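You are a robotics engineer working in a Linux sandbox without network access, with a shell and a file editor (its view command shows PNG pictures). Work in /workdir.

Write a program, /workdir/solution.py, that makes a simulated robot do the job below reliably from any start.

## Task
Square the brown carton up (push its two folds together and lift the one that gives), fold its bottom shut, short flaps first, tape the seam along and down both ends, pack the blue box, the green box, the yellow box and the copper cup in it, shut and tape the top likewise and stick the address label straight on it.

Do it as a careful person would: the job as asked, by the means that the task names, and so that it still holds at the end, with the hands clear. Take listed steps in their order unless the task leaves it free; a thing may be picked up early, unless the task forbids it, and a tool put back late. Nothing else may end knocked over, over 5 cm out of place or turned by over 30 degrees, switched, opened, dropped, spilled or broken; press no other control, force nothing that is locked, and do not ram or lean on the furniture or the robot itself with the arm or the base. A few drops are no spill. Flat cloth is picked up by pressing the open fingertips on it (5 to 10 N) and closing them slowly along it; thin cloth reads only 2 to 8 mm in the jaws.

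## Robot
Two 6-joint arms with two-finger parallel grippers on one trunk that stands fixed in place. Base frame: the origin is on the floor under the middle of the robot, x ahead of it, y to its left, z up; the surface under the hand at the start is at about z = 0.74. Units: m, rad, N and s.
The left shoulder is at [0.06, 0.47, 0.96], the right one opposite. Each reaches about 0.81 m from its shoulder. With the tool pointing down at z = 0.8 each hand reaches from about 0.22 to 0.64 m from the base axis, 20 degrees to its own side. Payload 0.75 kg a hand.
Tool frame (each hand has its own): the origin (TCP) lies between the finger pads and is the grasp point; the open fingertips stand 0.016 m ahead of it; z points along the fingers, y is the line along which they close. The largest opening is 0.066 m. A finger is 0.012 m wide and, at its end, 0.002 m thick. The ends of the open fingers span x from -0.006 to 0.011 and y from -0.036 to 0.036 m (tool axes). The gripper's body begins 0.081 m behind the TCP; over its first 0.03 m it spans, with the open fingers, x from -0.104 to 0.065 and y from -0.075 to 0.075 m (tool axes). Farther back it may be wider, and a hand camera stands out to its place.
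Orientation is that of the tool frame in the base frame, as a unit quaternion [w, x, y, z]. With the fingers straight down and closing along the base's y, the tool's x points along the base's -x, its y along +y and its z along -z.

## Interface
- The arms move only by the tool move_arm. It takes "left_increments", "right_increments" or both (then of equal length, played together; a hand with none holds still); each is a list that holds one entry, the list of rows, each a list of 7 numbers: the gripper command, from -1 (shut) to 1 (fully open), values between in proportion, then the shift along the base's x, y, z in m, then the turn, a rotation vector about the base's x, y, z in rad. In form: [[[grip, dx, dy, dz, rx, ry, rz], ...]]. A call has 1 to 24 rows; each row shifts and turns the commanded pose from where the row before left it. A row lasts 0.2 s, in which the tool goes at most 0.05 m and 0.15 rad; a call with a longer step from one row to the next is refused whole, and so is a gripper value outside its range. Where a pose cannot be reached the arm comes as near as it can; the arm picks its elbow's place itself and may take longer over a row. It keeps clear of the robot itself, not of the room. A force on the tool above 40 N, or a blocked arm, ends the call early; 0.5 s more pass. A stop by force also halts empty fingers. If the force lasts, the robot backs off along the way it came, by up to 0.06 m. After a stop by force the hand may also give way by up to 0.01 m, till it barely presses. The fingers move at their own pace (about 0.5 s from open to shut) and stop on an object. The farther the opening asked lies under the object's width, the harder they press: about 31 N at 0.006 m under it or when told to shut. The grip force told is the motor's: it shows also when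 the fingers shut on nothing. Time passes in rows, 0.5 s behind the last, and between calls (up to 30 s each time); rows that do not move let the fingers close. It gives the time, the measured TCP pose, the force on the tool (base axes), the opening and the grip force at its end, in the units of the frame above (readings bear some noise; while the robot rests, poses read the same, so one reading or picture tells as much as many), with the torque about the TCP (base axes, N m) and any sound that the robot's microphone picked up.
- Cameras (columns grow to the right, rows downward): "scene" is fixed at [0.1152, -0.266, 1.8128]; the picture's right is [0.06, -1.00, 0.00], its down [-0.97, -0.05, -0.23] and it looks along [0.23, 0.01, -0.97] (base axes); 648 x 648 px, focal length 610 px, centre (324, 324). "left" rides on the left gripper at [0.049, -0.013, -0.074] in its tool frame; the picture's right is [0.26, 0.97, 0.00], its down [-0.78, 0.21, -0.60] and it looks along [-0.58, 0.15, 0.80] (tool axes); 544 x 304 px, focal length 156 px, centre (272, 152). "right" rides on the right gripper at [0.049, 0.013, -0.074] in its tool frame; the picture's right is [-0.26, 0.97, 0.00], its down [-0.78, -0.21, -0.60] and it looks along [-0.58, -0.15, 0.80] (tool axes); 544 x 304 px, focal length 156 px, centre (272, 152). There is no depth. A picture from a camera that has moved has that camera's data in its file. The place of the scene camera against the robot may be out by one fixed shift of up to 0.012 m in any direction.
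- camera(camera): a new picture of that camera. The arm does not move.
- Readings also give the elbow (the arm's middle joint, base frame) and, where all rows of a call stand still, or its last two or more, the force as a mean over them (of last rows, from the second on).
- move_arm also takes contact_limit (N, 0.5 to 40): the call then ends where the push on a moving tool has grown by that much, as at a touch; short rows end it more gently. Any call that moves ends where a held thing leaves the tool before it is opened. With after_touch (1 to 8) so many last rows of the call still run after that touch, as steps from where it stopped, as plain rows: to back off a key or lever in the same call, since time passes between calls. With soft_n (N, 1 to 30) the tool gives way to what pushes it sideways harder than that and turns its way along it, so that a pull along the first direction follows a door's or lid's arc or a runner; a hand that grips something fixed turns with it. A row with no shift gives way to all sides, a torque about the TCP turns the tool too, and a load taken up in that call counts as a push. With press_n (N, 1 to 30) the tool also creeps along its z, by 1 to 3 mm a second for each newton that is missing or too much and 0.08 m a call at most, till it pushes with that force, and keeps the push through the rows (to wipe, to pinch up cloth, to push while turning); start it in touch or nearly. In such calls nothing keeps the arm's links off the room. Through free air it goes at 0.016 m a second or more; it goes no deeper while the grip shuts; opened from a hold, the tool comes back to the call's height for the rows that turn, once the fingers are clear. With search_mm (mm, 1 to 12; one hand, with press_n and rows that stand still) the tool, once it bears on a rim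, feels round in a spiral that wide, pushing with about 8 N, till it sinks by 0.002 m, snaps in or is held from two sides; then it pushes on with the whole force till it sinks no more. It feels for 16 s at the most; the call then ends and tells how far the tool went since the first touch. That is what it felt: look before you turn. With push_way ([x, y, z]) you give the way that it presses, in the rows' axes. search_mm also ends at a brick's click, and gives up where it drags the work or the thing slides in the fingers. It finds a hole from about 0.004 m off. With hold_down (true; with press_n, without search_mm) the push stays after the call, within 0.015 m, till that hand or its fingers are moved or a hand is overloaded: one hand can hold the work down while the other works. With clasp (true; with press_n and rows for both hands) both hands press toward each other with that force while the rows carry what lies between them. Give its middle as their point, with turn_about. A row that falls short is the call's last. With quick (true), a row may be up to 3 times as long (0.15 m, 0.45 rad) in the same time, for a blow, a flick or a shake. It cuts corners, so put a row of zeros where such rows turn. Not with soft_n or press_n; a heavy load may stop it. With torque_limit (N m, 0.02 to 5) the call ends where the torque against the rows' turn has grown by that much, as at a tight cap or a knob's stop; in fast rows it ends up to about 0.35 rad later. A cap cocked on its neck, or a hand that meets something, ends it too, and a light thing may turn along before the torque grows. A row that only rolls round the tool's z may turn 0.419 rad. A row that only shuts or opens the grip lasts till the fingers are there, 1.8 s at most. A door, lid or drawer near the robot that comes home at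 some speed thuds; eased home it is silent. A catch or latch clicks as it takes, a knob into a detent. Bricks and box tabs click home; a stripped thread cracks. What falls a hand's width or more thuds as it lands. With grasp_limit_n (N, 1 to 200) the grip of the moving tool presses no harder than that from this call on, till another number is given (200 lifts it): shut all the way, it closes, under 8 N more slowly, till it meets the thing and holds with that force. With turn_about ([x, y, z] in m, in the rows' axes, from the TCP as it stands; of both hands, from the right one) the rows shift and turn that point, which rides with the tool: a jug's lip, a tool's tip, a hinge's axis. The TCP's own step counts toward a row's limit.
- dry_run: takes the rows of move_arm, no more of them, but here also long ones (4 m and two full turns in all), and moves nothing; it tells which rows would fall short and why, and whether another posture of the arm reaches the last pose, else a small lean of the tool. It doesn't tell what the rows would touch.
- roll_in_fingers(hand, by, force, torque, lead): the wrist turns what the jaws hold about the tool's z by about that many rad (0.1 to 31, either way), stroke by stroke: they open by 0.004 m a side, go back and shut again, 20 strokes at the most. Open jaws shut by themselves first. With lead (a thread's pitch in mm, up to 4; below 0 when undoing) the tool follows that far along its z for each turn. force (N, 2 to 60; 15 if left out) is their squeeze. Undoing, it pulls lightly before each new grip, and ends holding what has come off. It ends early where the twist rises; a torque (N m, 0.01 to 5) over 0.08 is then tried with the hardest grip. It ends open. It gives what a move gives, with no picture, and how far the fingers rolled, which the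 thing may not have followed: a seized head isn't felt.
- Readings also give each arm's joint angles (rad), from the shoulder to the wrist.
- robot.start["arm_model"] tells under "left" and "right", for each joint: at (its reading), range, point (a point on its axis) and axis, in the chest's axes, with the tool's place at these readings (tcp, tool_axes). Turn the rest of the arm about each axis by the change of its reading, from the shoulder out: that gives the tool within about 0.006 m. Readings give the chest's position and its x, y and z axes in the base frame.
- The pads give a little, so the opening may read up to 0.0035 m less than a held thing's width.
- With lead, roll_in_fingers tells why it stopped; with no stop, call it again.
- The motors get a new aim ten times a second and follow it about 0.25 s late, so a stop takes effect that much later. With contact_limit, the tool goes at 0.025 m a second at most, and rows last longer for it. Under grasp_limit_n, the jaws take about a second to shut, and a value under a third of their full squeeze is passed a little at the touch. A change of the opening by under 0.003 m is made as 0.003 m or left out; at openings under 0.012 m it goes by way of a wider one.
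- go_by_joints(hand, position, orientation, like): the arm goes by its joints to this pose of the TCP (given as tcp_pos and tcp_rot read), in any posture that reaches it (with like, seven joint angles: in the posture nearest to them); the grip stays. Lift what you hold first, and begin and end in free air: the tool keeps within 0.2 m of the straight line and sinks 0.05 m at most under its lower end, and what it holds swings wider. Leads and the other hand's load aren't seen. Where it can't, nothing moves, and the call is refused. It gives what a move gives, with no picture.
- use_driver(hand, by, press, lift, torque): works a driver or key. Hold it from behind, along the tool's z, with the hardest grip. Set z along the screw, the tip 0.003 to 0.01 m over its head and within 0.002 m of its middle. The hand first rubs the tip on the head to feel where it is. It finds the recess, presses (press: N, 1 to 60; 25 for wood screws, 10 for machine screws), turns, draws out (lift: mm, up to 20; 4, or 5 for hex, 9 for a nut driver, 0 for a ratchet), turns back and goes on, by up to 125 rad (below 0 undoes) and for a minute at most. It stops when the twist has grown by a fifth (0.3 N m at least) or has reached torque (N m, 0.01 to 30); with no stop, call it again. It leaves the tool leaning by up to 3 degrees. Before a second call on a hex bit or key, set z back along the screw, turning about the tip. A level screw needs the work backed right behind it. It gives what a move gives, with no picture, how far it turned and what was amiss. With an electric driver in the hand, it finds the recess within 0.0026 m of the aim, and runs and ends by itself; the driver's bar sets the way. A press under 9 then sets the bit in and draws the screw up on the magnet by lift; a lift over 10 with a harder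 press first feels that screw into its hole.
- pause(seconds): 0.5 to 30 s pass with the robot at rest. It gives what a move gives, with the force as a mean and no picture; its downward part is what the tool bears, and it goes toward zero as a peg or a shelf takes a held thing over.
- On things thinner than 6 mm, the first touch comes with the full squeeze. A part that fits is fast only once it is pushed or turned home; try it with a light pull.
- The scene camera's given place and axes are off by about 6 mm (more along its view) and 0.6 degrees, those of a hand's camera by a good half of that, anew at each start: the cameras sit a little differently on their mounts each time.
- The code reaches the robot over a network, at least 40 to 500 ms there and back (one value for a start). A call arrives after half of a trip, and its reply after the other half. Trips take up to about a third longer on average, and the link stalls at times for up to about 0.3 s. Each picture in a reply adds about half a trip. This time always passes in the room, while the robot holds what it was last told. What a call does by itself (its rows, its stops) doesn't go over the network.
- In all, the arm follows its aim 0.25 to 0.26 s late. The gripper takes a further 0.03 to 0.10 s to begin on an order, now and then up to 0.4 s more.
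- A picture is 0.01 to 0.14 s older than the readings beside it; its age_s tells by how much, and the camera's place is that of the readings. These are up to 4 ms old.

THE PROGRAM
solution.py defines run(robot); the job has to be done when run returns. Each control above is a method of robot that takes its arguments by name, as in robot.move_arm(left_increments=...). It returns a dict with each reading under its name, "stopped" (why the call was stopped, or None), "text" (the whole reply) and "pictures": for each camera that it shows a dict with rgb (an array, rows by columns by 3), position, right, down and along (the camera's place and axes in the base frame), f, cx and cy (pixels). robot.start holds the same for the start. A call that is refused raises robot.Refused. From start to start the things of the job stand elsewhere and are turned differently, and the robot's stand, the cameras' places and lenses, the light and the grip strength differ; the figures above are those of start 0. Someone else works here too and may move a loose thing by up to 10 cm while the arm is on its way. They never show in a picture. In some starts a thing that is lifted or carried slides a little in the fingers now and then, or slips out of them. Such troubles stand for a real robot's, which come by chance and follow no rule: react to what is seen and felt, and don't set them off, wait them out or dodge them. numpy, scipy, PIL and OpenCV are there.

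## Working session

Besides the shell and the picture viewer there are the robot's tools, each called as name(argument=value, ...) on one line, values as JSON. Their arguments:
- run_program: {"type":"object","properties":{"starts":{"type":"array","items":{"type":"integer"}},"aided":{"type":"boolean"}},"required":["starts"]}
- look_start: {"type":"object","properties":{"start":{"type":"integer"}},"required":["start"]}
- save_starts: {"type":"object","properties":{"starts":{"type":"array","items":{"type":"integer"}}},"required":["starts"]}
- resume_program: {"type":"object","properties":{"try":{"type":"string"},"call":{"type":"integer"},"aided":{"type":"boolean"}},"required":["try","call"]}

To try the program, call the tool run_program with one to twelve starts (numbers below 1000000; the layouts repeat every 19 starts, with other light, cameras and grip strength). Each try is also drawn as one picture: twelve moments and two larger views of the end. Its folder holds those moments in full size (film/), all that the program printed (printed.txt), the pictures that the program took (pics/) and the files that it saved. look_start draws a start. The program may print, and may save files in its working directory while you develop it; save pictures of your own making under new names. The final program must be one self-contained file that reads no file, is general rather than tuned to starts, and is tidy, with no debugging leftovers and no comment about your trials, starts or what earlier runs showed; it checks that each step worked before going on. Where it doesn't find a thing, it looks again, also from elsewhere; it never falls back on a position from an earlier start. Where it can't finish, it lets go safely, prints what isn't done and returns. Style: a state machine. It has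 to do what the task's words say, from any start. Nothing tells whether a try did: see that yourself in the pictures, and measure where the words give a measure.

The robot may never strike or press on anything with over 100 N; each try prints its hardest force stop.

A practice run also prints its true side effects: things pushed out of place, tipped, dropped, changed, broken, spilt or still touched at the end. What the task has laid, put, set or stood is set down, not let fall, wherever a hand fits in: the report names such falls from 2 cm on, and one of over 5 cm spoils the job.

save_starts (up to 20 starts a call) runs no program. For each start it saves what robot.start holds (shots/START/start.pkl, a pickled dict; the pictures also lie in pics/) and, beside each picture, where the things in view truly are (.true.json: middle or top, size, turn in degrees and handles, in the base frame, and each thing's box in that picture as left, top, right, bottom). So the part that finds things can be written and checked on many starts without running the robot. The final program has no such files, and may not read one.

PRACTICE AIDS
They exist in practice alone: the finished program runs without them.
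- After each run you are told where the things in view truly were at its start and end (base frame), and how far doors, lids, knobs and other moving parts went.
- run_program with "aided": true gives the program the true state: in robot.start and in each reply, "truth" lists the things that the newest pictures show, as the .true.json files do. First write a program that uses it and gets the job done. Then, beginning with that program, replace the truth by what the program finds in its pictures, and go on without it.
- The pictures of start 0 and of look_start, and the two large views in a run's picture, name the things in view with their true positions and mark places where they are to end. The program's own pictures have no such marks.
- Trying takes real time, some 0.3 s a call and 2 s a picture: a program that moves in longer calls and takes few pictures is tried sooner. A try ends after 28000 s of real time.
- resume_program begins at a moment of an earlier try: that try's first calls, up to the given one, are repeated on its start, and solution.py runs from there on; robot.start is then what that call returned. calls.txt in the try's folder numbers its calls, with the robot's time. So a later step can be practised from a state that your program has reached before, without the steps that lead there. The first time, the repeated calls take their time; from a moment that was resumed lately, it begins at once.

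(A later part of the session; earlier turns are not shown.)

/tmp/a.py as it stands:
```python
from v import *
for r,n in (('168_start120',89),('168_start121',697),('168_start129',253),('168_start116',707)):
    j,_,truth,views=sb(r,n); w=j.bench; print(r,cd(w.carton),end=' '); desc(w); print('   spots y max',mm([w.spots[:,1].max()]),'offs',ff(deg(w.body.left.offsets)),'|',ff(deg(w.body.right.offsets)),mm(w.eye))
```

```bash
cd /workdir; echo "def ff(v): return ','.join(f'{x:.0f}' for x in v)" >> dev/v.py; tools/py /tmp/a.py; head -3 runs/168_start120/log.txt | cut -c1-260; cat src/45_seeing.py | sed -n '/^class View/,/^def /p'
```

```text
168_start120 (405,-74;-85;way90;a2) cart(405,-74;-85) labe(424,309;178) tape(429,-414;69) blue(508,165;-1) gree(279,98;41) yell(393,175;153) copp(430,-410;1) leaf(632,-90;9) edge 192
   spots y max 350 offs -1,0,-0,1,2,-1 | 1,0,-0,-1,-2,1 186,1,1761
168_start121 (420,-200;-5;way180;a89) cart(420,-200;-5) labe(438,36;-147) tape(441,-581;-32) blue(556,-37;64) gree(528,224;71) yell(280,112;69) copp(337,190;27) leaf(680,-270;-6) edge 232
   spots y max 326 offs -1,-0,-0,3,-1,1 | -1,-0,-0,1,2,2 49,-260,1743
168_start129 (356,-41;-79;way90;a93) cart(356,-41;-79) labe(500,242;180) tape(422,-442;7) blue(517,70;79) gree(362,309;57) yell(292,230;0) copp(268,350;-0) leaf(612,-118;9) edge 188
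   spots y max 350 offs -1,0,0,1,1,-4 | 1,0,0,-2,-1,0 210,-128,1741
168_start116 (405,-201;-4;way180;a87) cart(405,-201;-4) labe(550,184;180) tape(449,-497;11) blue(317,352;29) gree(316,158;0) yell(418,164;72) copp(355,262;11) leaf(688,-206;0) edge 232
   spots y max 350 offs 1,-0,-0,-2,-2,4 | -0,0,0,1,-0,-2 184,200,1728
0 survey
88 square
    89 seen C(405,-74) y-85 r90 a2/2 s0,0,0,0 l0,0,0,0 [] err cart(1,2;0)
class View:
    """A picture, with the readings that place it and the boxes of the robot that may hide things in it."""

    def __init__(self, camera, picture, screens):
        self.camera, self.screens = camera, [part(T, half) for T, half in screens]
        self.focus, self.centre = picture["f"], vec(picture["cx"], picture["cy"]) - 0.5
        self.readings, self.error = camera.arm and (camera.arm.read_joints, camera.arm.read_pose), pose()
        rgb = picture["rgb"].astype(np.float32)
        if camera.mount is None:
            given = pose(picture["position"], axes(picture["along"], x=picture["right"]))
            camera.mount = camera.given = np.linalg.inv(camera.arm.read_pose) @ given if camera.arm else given
            seen = self.on_table(rgb)[(GRID_X > 0.25) & (GRID_X < 0.55)].reshape(-1, 3)
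            light = seen.min(1)
            camera.white = np.median(seen[light >= np.quantile(light[light > 0], 0.85)], 0)
        self.rgb = cv2.GaussianBlur(rgb / camera.white, (0, 0), 0.6)
        self.hsv = cv2.cvtColor(self.rgb, cv2.COLOR_RGB2HSV)
        self.hsv[..., 0] = (self.hsv[..., 0] + 60) % 360 - 60

    @property
    def T(self):
        return self.camera.arm.true_pose(*self.readings) @ self.error @ self.camera.mount if self.readings else self.camera.mount

    def project(self, points):
        seen = apply(np.linalg.inv(self.T), points)
        return self.centre + self.focus * seen[..., :2] / seen[..., 2:].clip(1e-4)

    def mask(self, tint):
        tint = SHADED_YELLOW if tint is YELLOW and self.readings else tint
        return ((self.hsv >= tint.low) & (self.hsv <= tint.high)).all(-1).astype(np.float32)

    def on_table(self, image):
        """The picture laid onto the table's grid."""
        return sample(image, self.project(GRID))

    def cover(self, piece, origin, shape):
        """The cells of a grid on the table that a part hides."""
        eye, points = self.T[:3, 3], apply(piece.M, piece.hull.points)
        shadow = eye + (points - eye) * ((eye[2] - TABLE) / (eye[2] - points[:, 2:]).clip(0.01))
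        outline = cv2.convexHull(np.int32(16 * (shadow - origin)[:, 1::-1] / CELL))
        return cv2.fillConvexPoly(np.zeros(shape, np.uint8), outline, 1, shift=4) > 0

    def outline(self, parts, others):
        """Points on the outline of the parts that ought to show: their part, their place on it and the way out."""
        T, eye, found = self.T, self.T[:3, 3], []
        for i, piece in enumerate(parts):
            for a, b in rim(piece, eye):
                rays = unit(apply(piece.M, [a, b]) - eye)
                normal = unit(np.cross(*rays))
                normal *= np.sign(normal @ (eye - apply(piece.M, piece.hull.points.mean(0))))
                count = math.ceil(np.linalg.norm(rays[1] - rays[0]) * self.focus / 4 - 0.25)
                found += [(i, *local, *normal) for local in a + (b - a) * (np.arange(count)[:, None] + 0.5) / max(count, 1)]
        found = np.array(found)
        index, local, normals = found[:, 0].astype(int), found[:, 1:4], found[:, 4:]
        points = on_parts(parts, index, local)
        beside = points + normals * 2.5 * np.linalg.norm(points - eye, axis=1, keepdims=True) / self.focus
        pixels = self.project(points)
        shows = ((pixels > 3) & (pixels < np.array(self.rgb.shape[1::-1]) - 4)).all(1)
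        for piece in parts + others + self.screens:
            alike = np.array([mine.tint == piece.tint for mine in parts])[index]
            shows &= entry(piece, eye, beside) > np.where(alike, 1e9, 0.99)
        return index[shows], local[shows], pixels[shows], unit(normals[shows] @ T[:3, :2])

    def edges(self, parts, others, reach):
        """Where the outline of the parts is in fact, if within reach (px) of where it is expected."""
        index, local, pixels, normals = self.outline(parts, others)
        found, open_ = np.zeros(len(index), bool), np.ones(len(index), bool)
        offsets = np.arange(-reach - 3, reach + 3.1, 0.5)
        for tint in {parts[i].tint for i in index}:
            mine = np.array([piece.tint == tint for piece in parts])[index]
            lines = pixels[mine, None] + normals[mine, None] * offsets[:, None]
            level, inside = sample(self.rgb, lines) @ tint.mix, sample(self.mask(tint), lines) > 0.4
            shaded = sample(self.mask(DARK) if self.readings and tint not in (DARK, WHITE) else 0 * self.rgb[..., 0], lines) > 0.5
            drop = level[:, 4:-8] - level[:, 8:-4]
            fits = (inside[:, 1:-11] | inside[:, 3:-9]) & ~inside[:, 12:] & ~shaded[:, 12:] & (drop > 0.04)
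            rows, best = np.arange(len(drop)), np.where(fits, drop, 0).argmax(1).clip(1, drop.shape[1] - 2)
            before, peak, after = (drop[rows, best + step] for step in (-1, 0, 1))
            shift = offsets[6 + best] + 0.25 * ((after - before) / (2 * peak - before - after).clip(1e-6)).clip(-2, 2)
            pixels[mine] += normals[mine] * shift[:, None]
            found[mine], open_[mine] = fits[rows, best], ~shaded[:, len(offsets) // 2 + 6]
        return Edges(index[found], local[found], pixels[found], normals[found], np.count_nonzero(open_ | found))

    def misses(self, parts, edges):
        return ((self.project(on_parts(parts, edges.index, edges.local)) - edges.pixels) * edges.normals).sum(1)

    def agreement(self, thing, others):
        """The share of the thing's outline that is seen where it should be, and how many points of it ought to show."""
        parts = thing.parts()
        edges = self.edges(parts, others, 3)
        return np.count_nonzero(np.abs(self.misses(parts, edges)) < 2) / max(edges.expected, 1), edges.expected

    def search(self, thing, poses, area, others):
        """Slide the thing, from each of the poses, over the area's cells; put it where its colours match best."""
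        size, best, seen = 161, (0.0, poses[0]), {}
        taken = np.any([self.cover(piece, GRID[0, 0], area.shape) for piece in others] + [np.zeros_like(area)], 0)
        for thing.T in poses:
            parts = thing.parts()
            origin = thing.T[:3, 3] - CELL * (size // 2)
            covers = [self.cover(piece, origin, (size, size)) for piece in parts]
            score = 0
            for tint in {piece.tint for piece in parts}:
                if tint not in seen:
                    seen[tint] = self.on_table(self.mask(tint)) * ~taken
                inside = np.zeros((size, size), bool)
                for piece, cover in zip(parts, covers):
                    inside[cover] = piece.tint == tint
                around = cv2.dilate(np.uint8(inside), np.ones((9, 9))) > inside
                kernel = np.float32(inside / max(inside.sum(), 1) - around / max(around.sum(), 1))
                score = score + cv2.filter2D(seen[tint], -1, kernel, borderType=cv2.BORDER_CONSTANT)
            cell = np.unravel_index(np.argmax(score * area), area.shape)
            if score[cell] > best[0]:
                best = (score[cell], moved(thing.T, flat(GRID[cell] - thing.T[:3, 3])))
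        thing.T = best[1]
        return best[0]


def on_parts(parts, index, local):
```

View /workdir/runs/168_start120/p_sv89.png

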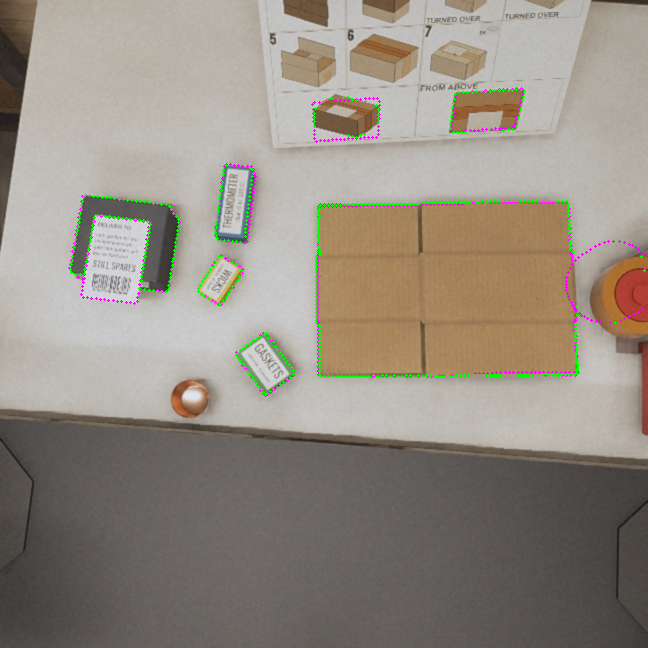

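```bash
cd /workdir; wc -l src/*.py; cat src/50_bench.py
```

```text
    13 src/00_head.py
   131 src/10_geometry.py
   230 src/20_arm.py
   186 src/30_body.py
   246 src/40_things.py
   210 src/45_seeing.py
   260 src/50_bench.py
   224 src/55_items.py
   217 src/58_squaring.py
   229 src/60_turning.py
    87 src/62_flaps.py
   319 src/65_taping.py
    78 src/70_packing.py
   112 src/80_label.py
   209 src/90_job.py
  2751 total
# ---------------------------------------------------------------- knowing the table

HOMES = [vec(swing, pitch, bend, 0, math.pi - pitch - bend, 0)
         for swing, pitch, bend in ((-0.6, -0.6, 1.9), (-0.6, -0.7, 2.25), (-1.2, -0.7, 2.25), (-1.8, -0.7, 2.25))]
JOINT_SPREAD = rad([1.5, 1, 1, 4, 2, 3])
BEFORE_LOOKING = [(pose((0.5, 0, TABLE)), (0.5, 0.8, 0.09)), (pose((0.75, -0.2, 0.87), turn(Y * 0.3)), (0.14, 0.3, 0.2))]


def choose_home(arm, eye):
    """The joint angles at which the idle arm hides the least of the table from the scene camera."""
    points = np.mgrid[0.25:0.62:0.04, -0.45:0.33:0.04, 0.75:0.91:0.15].reshape(3, -1).T
    return min(HOMES, key=lambda q: np.any([entry(part(*box), eye, points) < 1 for box in arm.boxes(q)], 0).mean().round(2))


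class Bench:
    """The things on the table, and the cameras that keep track of them."""

    def __init__(self, body):
        self.body = body
        self.cameras = {arm: Camera(arm) for arm in (None, *body.arms)}
        self.carton, self.feeder, self.gun, self.leaflet = Carton(angle=FLAT), Feeder(), Gun(), Leaflet()
        self.items, self.label = make_items(), Thing("label", 2 * LABEL_HALF, WHITE)
        self.area = self.near_edge = self.spots = None
        self.unknown = BEFORE_LOOKING
        self.eye = np.array(body.robot.start["pictures"]["scene"]["position"])
        for arm in body.arms:
            arm.home = choose_home(arm, self.eye)

    @property
    def all(self):
        return [self.carton, self.feeder, self.gun, *self.items, self.leaflet]

    def known(self, *left_out):
        return [thing for thing in self.all if thing.T is not None and thing not in left_out]

    def solids(self, *left_out):
        fixed = [ROBOT_PLATE, ROBOT_POST, *ARM_FEET, (pose(self.eye), np.full(3, 0.05)), *self.unknown]
        return Solids(fixed + [box for thing in self.known(*left_out) for box in thing.boxes()])

    def park(self, *arms):
        for arm in arms or self.body.arms:
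            if not arm.parked:
                self.body.travel(arm, arm.home + arm.offsets, self.solids())

    def look(self, arm=None):
        """A view from the scene camera or from that of an arm."""
        camera = self.cameras[arm]
        picture = self.body.call("camera", camera=camera.name)["pictures"][camera.name]
        screens = [box for other in self.body.arms if other is not arm for box in other.boxes(load=NO_LOAD)]
        return View(camera, picture, [ROBOT_PLATE] + screens)

    def agreement(self, thing, view):
        return view.agreement(thing, [piece for other in self.known(thing) for piece in other.parts()])

    def refine(self, thing, view, *knobs):
        """Fit the thing to the view; True if it is then seen where it is thought to be."""
        adjust([view], [thing], [table_knob(thing), *knobs], self.known(thing))
        share, count = self.agreement(thing, view)
        return share > 0.55 and count > 12

    def search(self, thing, view, within=np.inf):
        """Look for the thing in the view, within some distance of where it was; if it is not there, its pose is kept."""
        before = thing.T
        thing.T = pose((0.4, -0.1, TABLE)) if before is None else before
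        area = self.area & (np.linalg.norm((GRID - thing.T[:3, 3])[..., :2], axis=-1) < within)
        others = self.known(thing) if thing is self.leaflet else self.known(self.carton, *self.items) if thing in self.items else []
        fixed = [piece for other in others for piece in other.parts()]
        for _ in range(2):
            match = view.search(thing, thing.guesses(*thing.T[:2, 3]), area, fixed)
        if match > thing.least_match and (thing is self.leaflet or self.refine(thing, view)):
            return True
        thing.T = before
        return False

    def locate(self, thing, view, within=np.inf):
        """Bring the thing's pose up to date; False if the view does not show it."""
        before = thing.T
        if self.refine(thing, view):
            return True
        thing.T = before
        return self.search(thing, view, within)

    def look_closely(self, arm, thing):
        """Bring the thing's pose up to date with the camera of the hand that is over it. If that does not show it,
        the scene camera has to look again, and is then believed."""
        before = thing.T
        thing.missed = not self.locate(thing, self.look(arm), 0.13) and not thing.missed
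        if thing.missed or np.linalg.norm((thing.T - before)[:3, 3]) > 0.012:
            raise Setback(f"the {thing.name} is not where it was")

    def refresh(self):
        """Get the arms out of sight and bring all that the scene camera shows up to date."""
        self.park()
        view, carton = self.look(), self.carton
        if not self.fit_carton(view):
            raise Setback("the carton is not to be seen")
        for thing in self.known(carton, self.leaflet):
            share, count = self.agreement(thing, view)
            if share < 0.5 and count > 25:
                self.locate(thing, view)
        return view

    def glance(self):
        """Fit the carton anew while a hand is on it; it is then known to be near where it was."""
        carton, kept = self.carton, copy.deepcopy(vars(self.carton))
        if not self.refine(carton, self.look(), *self.carton_knobs()):
            vars(carton).update(kept)

    def confirm(self, thing):
        """Before a hand touches the thing: make sure that nobody has moved it."""
        share, count = self.agreement(thing, self.look())
        if share < 0.45 and count > 25:
            raise Setback(f"the {thing.name} is not where it was")

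    def fit_best(self, view, guesses, favour):
        """Fit the carton from each guess and keep the best fit, the first by some favour; tells how well it agrees.
        A fit counts less if the carton would have turned far by itself, or have its walls pushed through each other."""
        carton, fits, known = self.carton, [], self.carton.last_move or [self.carton.T]
        for guess in guesses:
            vars(carton).update(vars(guess))
            for _ in range(2):
                self.refine(carton, view, *self.carton_knobs())
            doubt = 0.1 * min(abs(turn_between(T, carton.T)) for T in known) - min(carton.angle, 0)
            fits.append((self.agreement(carton, view)[0] + (0 if fits else favour), doubt, carton.as_if()))
            if fits[-1][0] - doubt > 0.9:
                break
        share, _, best = max(fits, key=lambda fit: fit[0] - fit[1])
        best.angle = best.angle if best.angle > rad(5) else FLAT
        vars(carton).update(vars(best))
        return share

    def fit_flaps(self):
        """Find out how far the upper long flaps are shut; False, and nothing is changed, if no angles agree with the view."""
        before, angles = self.carton.as_if(), itertools.product(rad([90, 55, 25, 0]), repeat=2)
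        found = self.fit_best(self.look(), [before.with_flaps(True, *pair) for pair in angles], 0.1) > 0.65
        if not found:
            vars(self.carton).update(vars(before))
        return found

    def carton_knobs(self):
        carton = self.carton
        loose = [key for key in FLAPS if carton.angle > rad(20) and carton.long[key] != SQUARE]
        return [flap_knob(carton.long, key, 0.05) for key in loose] + [number_knob(carton, "angle", 0.2 * (not carton.rigid), carton.angle)]

    def fit_carton(self, view):
        """Fit place and, while the tube can still shear, angle of the carton: from where it was, else from anywhere,
        else with its flaps otherwise. It rests on the face that it was on before or after its last move."""
        before = self.carton.as_if()

        def searched(model, angles):
            for angle, T in itertools.product([model.angle, *rad([] if model.rigid else angles)], model.last_move or [model.T]):
                guess = model.as_if(T, angle)
                view.search(guess, guess.guesses(*T[:2, 3]), self.area, [])
                yield guess

        refolded = (guess for short, long in rad([(0, 0), (90, 0), (90, 55), (90, 90)])
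                    for guess in searched(before.with_flaps(False, short, short).with_flaps(True, long, long), [] if long else [70, 110]))
        found = (self.fit_best(view, itertools.chain([before.as_if()], searched(before, [90, 70, 50, 30, 15, 110, 2])), 0.1) > 0.7
                 or before.angle > rad(60) and self.fit_best(view, refolded, 0) > 0.75)
        if found:
            self.carton.last_move = ()
        else:
            vars(self.carton).update(vars(before))
        return found

    def seen_near(self, T):
        """The pose in which the carton is seen while it is being rolled through T."""
        carton = self.carton.as_if(T)
        adjust([self.look()], [carton], [pose_knob(carton, "T", T, (0.01, 0.02, 0.02, 0.3, 0.03, 0.1))], self.known(self.carton), (20, 12, 6, 3))
        return carton.T

    def find_table(self, view):
        """The cells that belong to the table, and where its near edge is."""
        bright = cv2.morphologyEx(np.uint8(view.on_table(view.mask(WHITE)) > 0.5), cv2.MORPH_OPEN, np.ones((5, 5)))
        self.near_edge = GRID_X[np.argmax(bright[:, (GRID_Y > -0.4) & (GRID_Y < 0.3)].mean(1) > 0.2)]
        self.area = (GRID[..., 0] > self.near_edge - 0.02) & (GRID[..., 0] < 0.75) & (GRID[..., 1] < 0.45)

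    def find_spots(self, views):
        """The spots at which an item stands safely on the table, whose left edge is found by the views' votes."""
        rows = (GRID_X > self.near_edge + 0.03) & (GRID_X < 0.6)
        bright = sum(view.on_table(view.mask(WHITE))[rows].sum(0) for view in views)
        seen = sum(view.on_table(1 - view.mask(DARK))[rows].sum(0) for view in views)
        left_edge = GRID_Y[(GRID_Y > 0.25) & (bright <= 0.45 * seen)].min(initial=GRID_Y[-1])
        spots = GRID[::6, ::6].reshape(-1, 3)
        x, y = spots[:, :2].T
        self.spots = spots[(x > self.near_edge + 0.06) & (x < 0.56) & (y > -0.16) & (y < min(left_edge - 0.055, 0.36))]

    def peek(self, arm, target, facing=Z):
        """Look at a point of a surface that faces some way with a hand's camera, from a place chosen by chance."""
        solids = self.solids()
        for _ in range(1000):
            way = heading(bearing(target - arm.shoulder) + CHANCE.uniform(-1.6, 1.6))
            R = leaning(way, CHANCE.uniform(0, 0.9)) @ turn(Z * CHANCE.uniform(-1.5, 1.5))
            sight = R @ unit(vec(-0.3, 0, 1))
            T = pose(target + sight * CHANCE.uniform(0.14, 0.26) / min(sight[2], -0.5), R)
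            seen_from = unit((T @ self.cameras[arm].mount)[:3, 3] - target) if facing is not Z else Z
            choice = seen_from @ facing > 0.45 and arm.choose(T[None, None], np.zeros(1), solids, FULL_OPENING)
            if choice and choice.score > 0.6:
                try:
                    self.body.travel(arm, choice.joints[0], solids)
                except Setback:
                    continue
                self.body.grip(arm, FULL_OPENING)
                return self.look(arm)
        raise Setback(f"the {arm.side} camera has no place to look from")

    def arm_knobs(self, arm):
        return [number_knob(arm, "offsets", JOINT_SPREAD, np.zeros(6)),
                pose_knob(arm, "base", arm.read_base, [0.004] * 3 + [0.003, 0.003, 0], arm.read_base)]

    def camera_knob(self, arm):
        camera = self.cameras[arm]
        if arm is None:
            return pose_knob(camera, "mount", camera.given, [0.01] * 3 + [0.01] * 3, camera.given)
        return pose_knob(camera, "mount", pose(FINGERTIP), [0.0002] * 3 + [0.005] * 3)

    def survey(self):
        """Find all things, and learn from many views of them how arms and cameras differ from their readings."""
        body = self.body
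        self.park()
        scene = self.look()
        self.find_table(scene)
        for thing in self.all:
            self.search(thing, scene)
        if self.carton.T is None:
            raise Setback("the carton is not to be seen")
        self.unknown = BEFORE_LOOKING[:1 if self.leaflet.T is not None else 2]
        left_fold, right_fold = apply(self.carton.T, [(-0.11, -HALF_WIDTH, 0), (0.26, -HALF_WIDTH, 0)])
        targets = {body.right: [(left_fold + right_fold) / 2] * 7 + [right_fold - Y * 0.08] * 3,
                   body.left: [left_fold] * 7 + [left_fold + Y * 0.18] * 3}
        views = [scene]
        for arm, points in targets.items():
            mine = []
            for point in points:
                mine.append(self.peek(arm, point))
                if len(mine) <= 3:
                    adjust(mine[-1:], [Fingers(arm)], [pose_knob(self.cameras[arm], "mount", pose(), [0.003] * 3 + [0] * 3)])
            self.park(arm)
            adjust(mine, [self.carton], self.arm_knobs(arm), reaches=(40, 25, 15, 8))
            views += mine
        if self.agreement(self.carton, self.look())[0] < 0.55:
            raise Setback("the carton was moved")
        self.calibrate(views, (8, 5))
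        for thing in self.all:
            if thing.T is None and not any(self.search(thing, view) for view in views[::-1]) and thing is not self.leaflet:
                raise Setback(f"the {thing.name} is not to be seen")
        self.calibrate(views, (5, 3, 3))
        if np.median([self.agreement(self.carton, view)[0] for view in views]) < 0.7:
            raise Setback("the cameras do not agree")
        self.search(self.leaflet, scene)
        self.find_table(scene)
        self.find_spots([view for view in views if view.camera.arm is not body.right])
        self.unknown = []
        body.rebase(*body.arms)

    def calibrate(self, views, reaches):
        things = self.known(self.leaflet)
        knobs = [knob for arm in self.body.arms for knob in self.arm_knobs(arm)]
        adjust(views, things, knobs + [self.camera_knob(arm) for arm in self.cameras] + [table_knob(thing) for thing in things],
               reaches=reaches)
```

```bash
cd /workdir; cat src/55_items.py src/90_job.py
```

```text
# ---------------------------------------------------------------- picking and placing

# Items that are in the way go to the left; from one arm to the other they go by way of the middle.
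STORE, HANDOVER = vec(0.34, 0.27, 0), vec(0.36, 0.04, 0)
ITEM_SPACING = 0.036
WORK_AREA = (planar(0.45, -0.25, 0), vec(0.3, 0.25, 0.05))


def azimuths(item):
    return rad(np.arange(0, 360, 20)) if item.round else (0, math.pi)


def any_grips(item):
    """Tool poses in the item's frame that take it by its middle, and their costs."""
    grips, costs = [], []
    askew = rad([(0, 0)] if item.round else [(0, 0), (10, 0), (-10, 0), (0, 15), (0, -15), (0, 25), (0, -25)])
    for azimuth, tilt, (roll, skew), flip in itertools.product(azimuths(item), rad([0, 15, 30, 45, 55]), askew, (0, math.pi)):
        if 2 * item.half[1] / math.cos(skew) + 0.012 * abs(skew) > FULL_OPENING - 0.01:
            continue
        way = heading(azimuth)
        height = max(item.half[2] - 0.02, 0.008 + 0.007 * math.sin(tilt) + 0.03 * abs(roll) - item.half[2])
        grip = tips_at(way * 0.008 * math.sin(tilt) + Z * height, turn(way * roll) @ leaning(way, tilt) @ turn(Z * flip))
        grips.append(planar(0, 0, skew, 0) @ grip)
        costs.append(0.3 * tilt + 2 * abs(roll) + 1.2 * abs(skew))
    return np.array(grips), np.array(costs)


def as_held(item, grip):
    """A box that is taken askew turns square between the closing fingers."""
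    return grip if item.round else planar(0, 0, -wrap(bearing(grip[:3, 1]) - SQUARE, math.pi), 0) @ grip


def open_for(item):
    return min(2 * item.half[1] + 0.024, FULL_OPENING)


def descents(down):
    """For each tool pose, the path that comes down to it."""
    above = down.copy()
    above[:, :3, 3] += Z * 0.05 - down[:, :3, 2] * 0.02
    return np.stack([above, down], 1)


def load_balls(item, grip):
    """The item as balls in the frame of the tool that holds it."""
    radius = np.linalg.norm(item.half[1:])
    centres = np.linspace(-1, 1, 3)[:, None] * X * max(item.half[0] - radius / 2, 0)
    return np.column_stack([apply(np.linalg.inv(grip), centres), np.full(3, radius)])


def check_hold(arm, item):
    if abs(arm.width - 2 * item.half[1]) > 0.008:
        raise Setback(f"the {item.name} is not between the fingers")


def take(bench, arm, item, grip, way):
    """Go over the item, look at it once more, grip it and lift it."""
    body, solids = bench.body, bench.solids(item)
    bench.park(body.other(arm))
    choice = arm.choose(descents(item.T @ grip[None]), 0, solids, open_for(item), (way,))
    if choice is None:
        raise Setback(f"the {item.name} is out of reach")
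    body.reach(arm, choice, open_for(item), solids + item.boxes())
    bench.look_closely(arm, item)
    down = item.T @ grip
    body.go({arm: moved(down, Z * 0.026 - down[:3, 2] * 0.005)}, fix=2, within=0.0015)
    body.go({arm: down}, pace=0.01, fix=2, within=0.0015)
    body.grip(arm, 0)
    check_hold(arm, item)
    arm.held = item, as_held(item, grip)
    arm.load = load_balls(*arm.held)
    body.go({arm: moved(down, Z * 0.06)}, pace=0.015, fix=1, within=0.005)
    check_hold(arm, item)


def set_down(body, arm, item, down):
    """Lower the held item to the tool pose down and open the fingers."""
    check_hold(arm, item)
    body.move({arm: moved(down, Z * 0.006)}, pace=0.01, fix=2, within=0.0015)
    body.move({arm: down}, pace=0.003, fix=1, within=0.0015)
    arm.load, arm.held = NO_LOAD, None
    body.grip(arm, min(2 * item.half[1] + 0.012, FULL_OPENING))


def free_places(bench, item, near, zone=()):
    """Poses for the item with room all round it, the nearest to a point first."""
    solids = bench.solids(item) + zone
    spots = bench.spots[solids.distance(bench.spots + Z * 0.01) > item.half[1] + ITEM_SPACING]
    for x, y, _ in sorted(spots, key=lambda spot: np.linalg.norm(flat(spot - near))):
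        for yaw in rad([0, 60, 120, 30, 90, 150] if not item.round else [0, 90]):
            T = item.at(x, y, yaw)
            if solids.gap([(T, item.half)]) > ITEM_SPACING:
                yield T
                yield T @ pose(R=turn(Z * math.pi))


def plan_transfer(bench, item, goals):
    """The arm, the grip and the way down with which the item gets to the first of the goals that it can."""
    solids, (grips, costs) = bench.solids(item), any_grips(item)
    worth = {(arm, way): arm.rate(descents(item.T @ grips), solids, open_for(item), (way,))[0] - costs
             for way in (False, True) for arm in bench.body.arms}
    held = np.array([as_held(item, grip) for grip in grips])
    for goal in itertools.islice(goals, 400 * any(np.isfinite(scores).any() for scores in worth.values())):
        for (arm, way), scores in worth.items():
            able = np.flatnonzero(np.isfinite(scores) & (scores > scores.max() - 0.3))
            choice = len(able) and arm.choose(descents(goal @ held[able]), scores.max() - scores[able], solids, open_for(item), (way,))
            if choice and choice.score > 0.5:
                return arm, grips[able[choice.index]], choice
    return None


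def deliver(bench, arm, choice):
    body, (item, grip) = bench.body, arm.held
    body.travel(arm, choice.joints[0], bench.solids(item), gently=True)
    item.T = choice.poses[1] @ np.linalg.inv(grip)
    set_down(body, arm, item, choice.poses[1])
    body.go({arm: choice.poses[0]}, fix=1, within=0.005)


def let_go(bench, arm, keep=False):
    """Get the hand clear. An item that it holds is set down at a free place; with keep, the fingers stay shut."""
    body = bench.body
    body.rebase(arm)
    if arm.held and abs(arm.width - 2 * arm.held[0].half[1]) > 0.008:
        arm.held = None
    if not keep and not arm.held:
        arm.load = NO_LOAD
        body.grip(arm, min(arm.width + 0.012, FULL_OPENING))
    if not arm.parked:
        body.back_off(arm)
    if arm.held:
        item, grip = arm.held
        choice = next(filter(None, (arm.choose(descents(T @ grip[None]), 0, bench.solids(item), open_for(item), (arm.flipped,))
                                    for T in free_places(bench, item, item.T[:3, 3]))), None)
        if choice is None:
            raise Setback(f"there is no place for the {item.name}")
        deliver(bench, arm, choice)


def transfer(bench, item, goals):
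    """Carry the item to one of the goals, or else nearer to where both arms can get at it; False if it cannot be moved."""
    def from_handover(T):
        return np.linalg.norm(flat(T[:3, 3] - HANDOVER))

    nearer = (T for T in free_places(bench, item, HANDOVER) if from_handover(T) < from_handover(item.T) - 0.03)
    plan = plan_transfer(bench, item, goals) or plan_transfer(bench, item, nearer)
    if plan:
        arm, grip, choice = plan
        take(bench, arm, item, grip, choice.joints[0, 4] < 0)
        deliver(bench, arm, choice)
    return bool(plan)


def store_one(bench, items, zone):
    """Move one of the items to the side, out of the zone; False if none of them can be moved."""
    return any(transfer(bench, item, free_places(bench, item, STORE, zone)) for item in sorted(items, key=lambda item: -item.T[1, 3]))


def slide_path(thing, goal):
    return [thing.T, *between(thing.T, goal, steps(thing.T, goal, 0.03, 0.15))]


def slide(bench, arm, thing, goal, opening=FULL_OPENING):
    """Press the open fingertips on the thing's upper side and draw it to the goal; False if the arm cannot."""
    body, paths, costs = bench.body, [], []
    for azimuth, tilt in itertools.product(rad(np.arange(0, 360, 15)), rad([0, 20, 40, 55])):
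        R = leaning(heading(azimuth), tilt)
        grip = np.linalg.inv(thing.T) @ tips_at(apply(thing.T, thing.top) + Z * 0.006 * math.sin(tilt), R)
        if thing is bench.carton or abs(grip[1, 1]) * opening / 2 < thing.half[1] - 0.007:
            path = [T @ grip for T in slide_path(thing, goal)]
            paths.append([moved(path[0], Z * 0.05), *path, moved(path[-1], Z * 0.05)])
            costs.append(0.3 * tilt)
    choice = arm.choose(paths, np.array(costs), bench.solids(thing), opening) if paths else None
    if choice is None:
        return False
    bench.park(body.other(arm))
    body.reach(arm, choice, opening, bench.solids())
    bench.confirm(thing)
    body.go({arm: moved(choice.poses[1], Z * 0.003)}, pace=0.01, fix=2, within=0.0015)
    body.press(arm, -Z, 9, choice.poses[2:-1], pace=0.008)
    for _ in range(2):
        body.press(arm, -Z, 9, [choice.poses[-2]], wait=1, pace=0.008)
    thing.T = goal
    body.go({arm: moved(arm.aim, Z * (choice.poses[-1] - arm.aim)[2, 3])}, fix=1, within=0.005)
    return True


def within_reach(bench, item):
    """Whether a hand could take the item, were the other loose things out of its way."""
    solids, (grips, costs) = bench.solids(bench.carton, *bench.items), any_grips(item)
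    return item.round or any(arm.choose(descents(item.T @ grips), costs, solids, open_for(item)) for arm in bench.body.arms)


def draw_nearer(bench, item):
    """Slide a box that cannot be gripped to where it can; False if there is no such way."""
    solids, (grips, costs) = bench.solids(item), any_grips(item)
    for far, way, spin in itertools.product((0.03, 0.06, 0.09), rad([180, 210, 150, 240, 120]), rad([0, -30, 30, -60, 60])):
        goal = moved(item.T @ pose(R=turn(Z * spin)), heading(way) * far)
        if solids.gap([(T, item.half) for T in slide_path(item, goal)[1:]]) > 0.006:
            for arm in bench.body.arms:
                choice = arm.choose(descents(goal @ grips), costs, solids, open_for(item))
                if choice and choice.score > 0.6 and slide(bench, arm, item, goal, 0.045):
                    return True
    return False


def make_room(bench, item, zone):
    """For an item that no hand can get at: move a neighbour away, or else the item itself."""
    around = [(item.T, item.half + 0.03)]
    neighbours = [other for other in bench.items if other is not item and Solids(around).gap(other.boxes()) < 0.03]
    if not store_one(bench, neighbours, zone + around) and (item.round or not draw_nearer(bench, item)):
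        raise Setback(f"there is no way to move the {item.name}")


def items_in(bench, zone):
    return [item for item in bench.items if Solids(zone).gap(item.boxes()) < 0.014]


def clear_one(bench, zone):
    """Take a step towards having no item in the zone; False if there is none."""
    inside = items_in(bench, zone)
    if inside and not store_one(bench, inside, zone):
        make_room(bench, inside[0], zone)
    return bool(inside)
# ---------------------------------------------------------------- the job

STEPS = ["square the carton", "fold and tape the bottom", "pack the carton", "fold and tape the top", "stick the label on"]
MOST_VISITS, MOST_SETBACKS = 24, 25


class Job:
    """The state machine. Each state looks, does what is still missing and names the next state."""

    def __init__(self, robot):
        self.body = Body(robot)
        self.bench = Bench(self.body)
        self.trued = self.steps_done = 0

    def run(self):
        state, visits, setbacks = "survey", Counter(), 0
        while state != "done":
            visits[state, self.steps_done] += 1
            if visits[state, self.steps_done] > MOST_VISITS or setbacks > MOST_SETBACKS:
                return self.give_up()
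            try:
                state = getattr(self, state)()
            except Setback as setback:
                print(f"{state}: {setback}")
                setbacks += 1
                state = self.recover(state)
        print("The carton is packed, taped and labelled.")

    def survey(self):
        self.bench.survey()
        return "square"

    def square(self):
        bench, carton = self.bench, self.bench.carton
        bench.refresh()
        if deg(carton.angle) > RAISED:
            self.steps_done = 1
            return "fold_short"
        plan = squaring_place(bench, bench.solids(carton, *bench.items))
        if plan is None:
            raise Setback("there is no room to square the carton")
        room = squaring_room(bench, plan)
        if store_one(bench, items_in(bench, room + [WORK_AREA]), room + [WORK_AREA]):
            return "square"
        if any(draw_nearer(bench, item) for item in bench.items if not within_reach(bench, item)):
            return "square"
        if items_in(bench, room):
            plan = squaring_place(bench, bench.solids(carton))
        if plan is None:
            clear_one(bench, room)
        elif plan.place is carton.T:
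            raise_walls(bench, plan)
        elif not shift_carton(bench, plan.place):
            raise Setback("the carton cannot be drawn to its place")
        return "square"

    def labelling_worth(self, carton, solids):
        shut = carton.as_if()
        shut.set_flaps(shut.short, SQUARE)
        shut.set_flaps(shut.long, SQUARE)
        return 0.3 + least_score(plan_label(self.body.left, self.bench.feeder, shut, solids))

    def sealing_worth(self, carton, solids):
        score = least_score(plan_long_flaps(self.body, carton, solids).values())
        if score > 0:
            score = min(score, least_score(plan_taping(self.body, carton, solids).values()))
        if score > 0 and carton.rigid:
            score = min(score, max(self.labelling_worth(carton, solids), 0.3))
        return score

    def folding_worth(self, carton, solids):
        score = least_score(plan_short_flaps(self.body, carton, solids).values())
        return score if score < 0.5 else min(score, 0.5 + max(self.sealing_worth(carton, solids), 0) / 2)

    def fold_short(self):
        bench, carton = self.bench, self.bench.carton
        bench.refresh()
        if not bring(bench, UPRIGHT if carton.rigid else BOTTOM_UP, (-90, -80, -70, -54, -48, -42), self.folding_worth):
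            return "fold_short"
        if not carton.rigid and abs(deg(carton.angle) - 90.5) > 4 + self.trued:
            self.trued += 1
            true_up(bench)
            return "fold_short"
        fold_short_flaps(bench, plan_short_flaps(self.body, carton, bench.solids(carton, *bench.items)))
        return "fold_long"

    def fold_long(self):
        bench, carton = self.bench, self.bench.carton
        bench.refresh()
        if carton.short[carton.upper_end, 1] < SQUARE:
            return "fold_short"
        if not bring(bench, UPRIGHT if carton.rigid else BOTTOM_UP, range(-54, -29, 4), self.sealing_worth):
            return "fold_long"
        fold_long_flaps(bench, plan_long_flaps(self.body, carton, bench.solids(carton, *bench.items)))
        return "fetch_gun"

    def check_flaps(self):
        """Long flaps that have hardly been bent were jammed by the short ones."""
        bench = self.bench
        bench.park()
        if not bench.fit_flaps():
            bench.refresh()
        return "fold_long" if bench.carton.least_bend > rad(22) else "fold_short"

    def fetch_gun(self):
        take_gun(self.bench)
        return "tape"

    def tape(self):
        set_swing(self.bench)
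        strip = Strip(self.bench)
        strip.up_the_wall()
        strip.along_the_top()
        strip.down_the_wall()
        strip.cut()
        return "return_gun"

    def return_gun(self):
        self.bench.park(self.body.left)
        lay_gun(self.bench)
        return "check_tape"

    def check_tape(self):
        bench, carton = self.bench, self.bench.carton
        bench.park()
        bench.fit_flaps()
        if not seam_is_taped(bench.refresh(), carton) or min(tab_length(bench, arm) for arm in self.body.arms) < 0.03:
            return "fold_long"
        self.steps_done += 1
        if carton.rigid:
            return "label"
        carton.rigid = True
        return "pack"

    def packing_worth(self, carton, solids):
        if carton.T[1, 3] > PACKING_LEFTMOST:
            return -np.inf
        return least_score(plan_packing(self.body.right, item, carton, solids) for item in make_items())

    def pack(self):
        bench = self.bench
        view = bench.refresh()
        if bench.carton.way == UPRIGHT and is_packed(bench, view, bench.items[0]):
            bench.items.pop(0)
        if not bench.items:
            self.steps_done = 3
            return "fold_short"
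        if bring(bench, UPRIGHT, range(-30, 11, 8), self.packing_worth):
            pack(bench, bench.items[0])
        return "pack"

    def label(self):
        bench, carton = self.bench, self.bench.carton
        bench.refresh()
        if not bring(bench, UPRIGHT, range(-60, -29, 10), self.labelling_worth):
            return "label"
        taking, laying = plan_label(self.body.left, bench.feeder, carton, bench.solids(carton))
        take_label(bench, taking)
        lay_label(bench, laying)
        return "press_label"

    def press_label(self):
        bench = self.bench
        view = bench.refresh()
        bench.label.T = label_place(bench.carton)
        if not bench.refine(bench.label, view):
            return "label"
        press_label(bench)
        return "finish"

    def finish(self):
        bench, gun = self.bench, self.bench.gun
        bench.refresh()
        if np.linalg.norm((gun.T - gun.home)[:3, 3]) < 0.035 and abs(wrap(bearing(gun.T[:3, 0]) - bearing(gun.home[:3, 0]))) < rad(22):
            return "done"
        take_gun(bench)
        lay_gun(bench)
        return "finish"

    def recover(self, state):
        """Free the hands after a setback, and name the state to go on with."""
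        body, bench = self.body, self.bench
        with_gun = bench.gun.T is None and bench.gun.home is not None and holds_gun(body.right)
        if with_gun and state == "tape":
            with contextlib.suppress(Setback):
                body.back_off(body.right)
        if bench.gun.T is None and not with_gun:
            bench.gun.T = bench.gun.home
        for arm in body.arms:
            with contextlib.suppress(Setback):
                let_go(bench, arm, keep=with_gun and arm is body.right)
        if with_gun and state != "finish":
            return "return_gun"
        if with_gun:
            with contextlib.suppress(Setback):
                lay_gun(bench)
        return {"fold_long": "check_flaps", "fetch_gun": "check_flaps", "tape": "check_flaps",
                "return_gun": "check_tape", "label": "press_label"}.get(state, state)

    def give_up(self):
        with contextlib.suppress(Setback):
            if self.recover("return_gun") == "return_gun":
                self.return_gun()
            self.bench.park()
        print("Not done:", "; ".join(STEPS[self.steps_done:]))


def run(robot):
    Job(robot).run()
```

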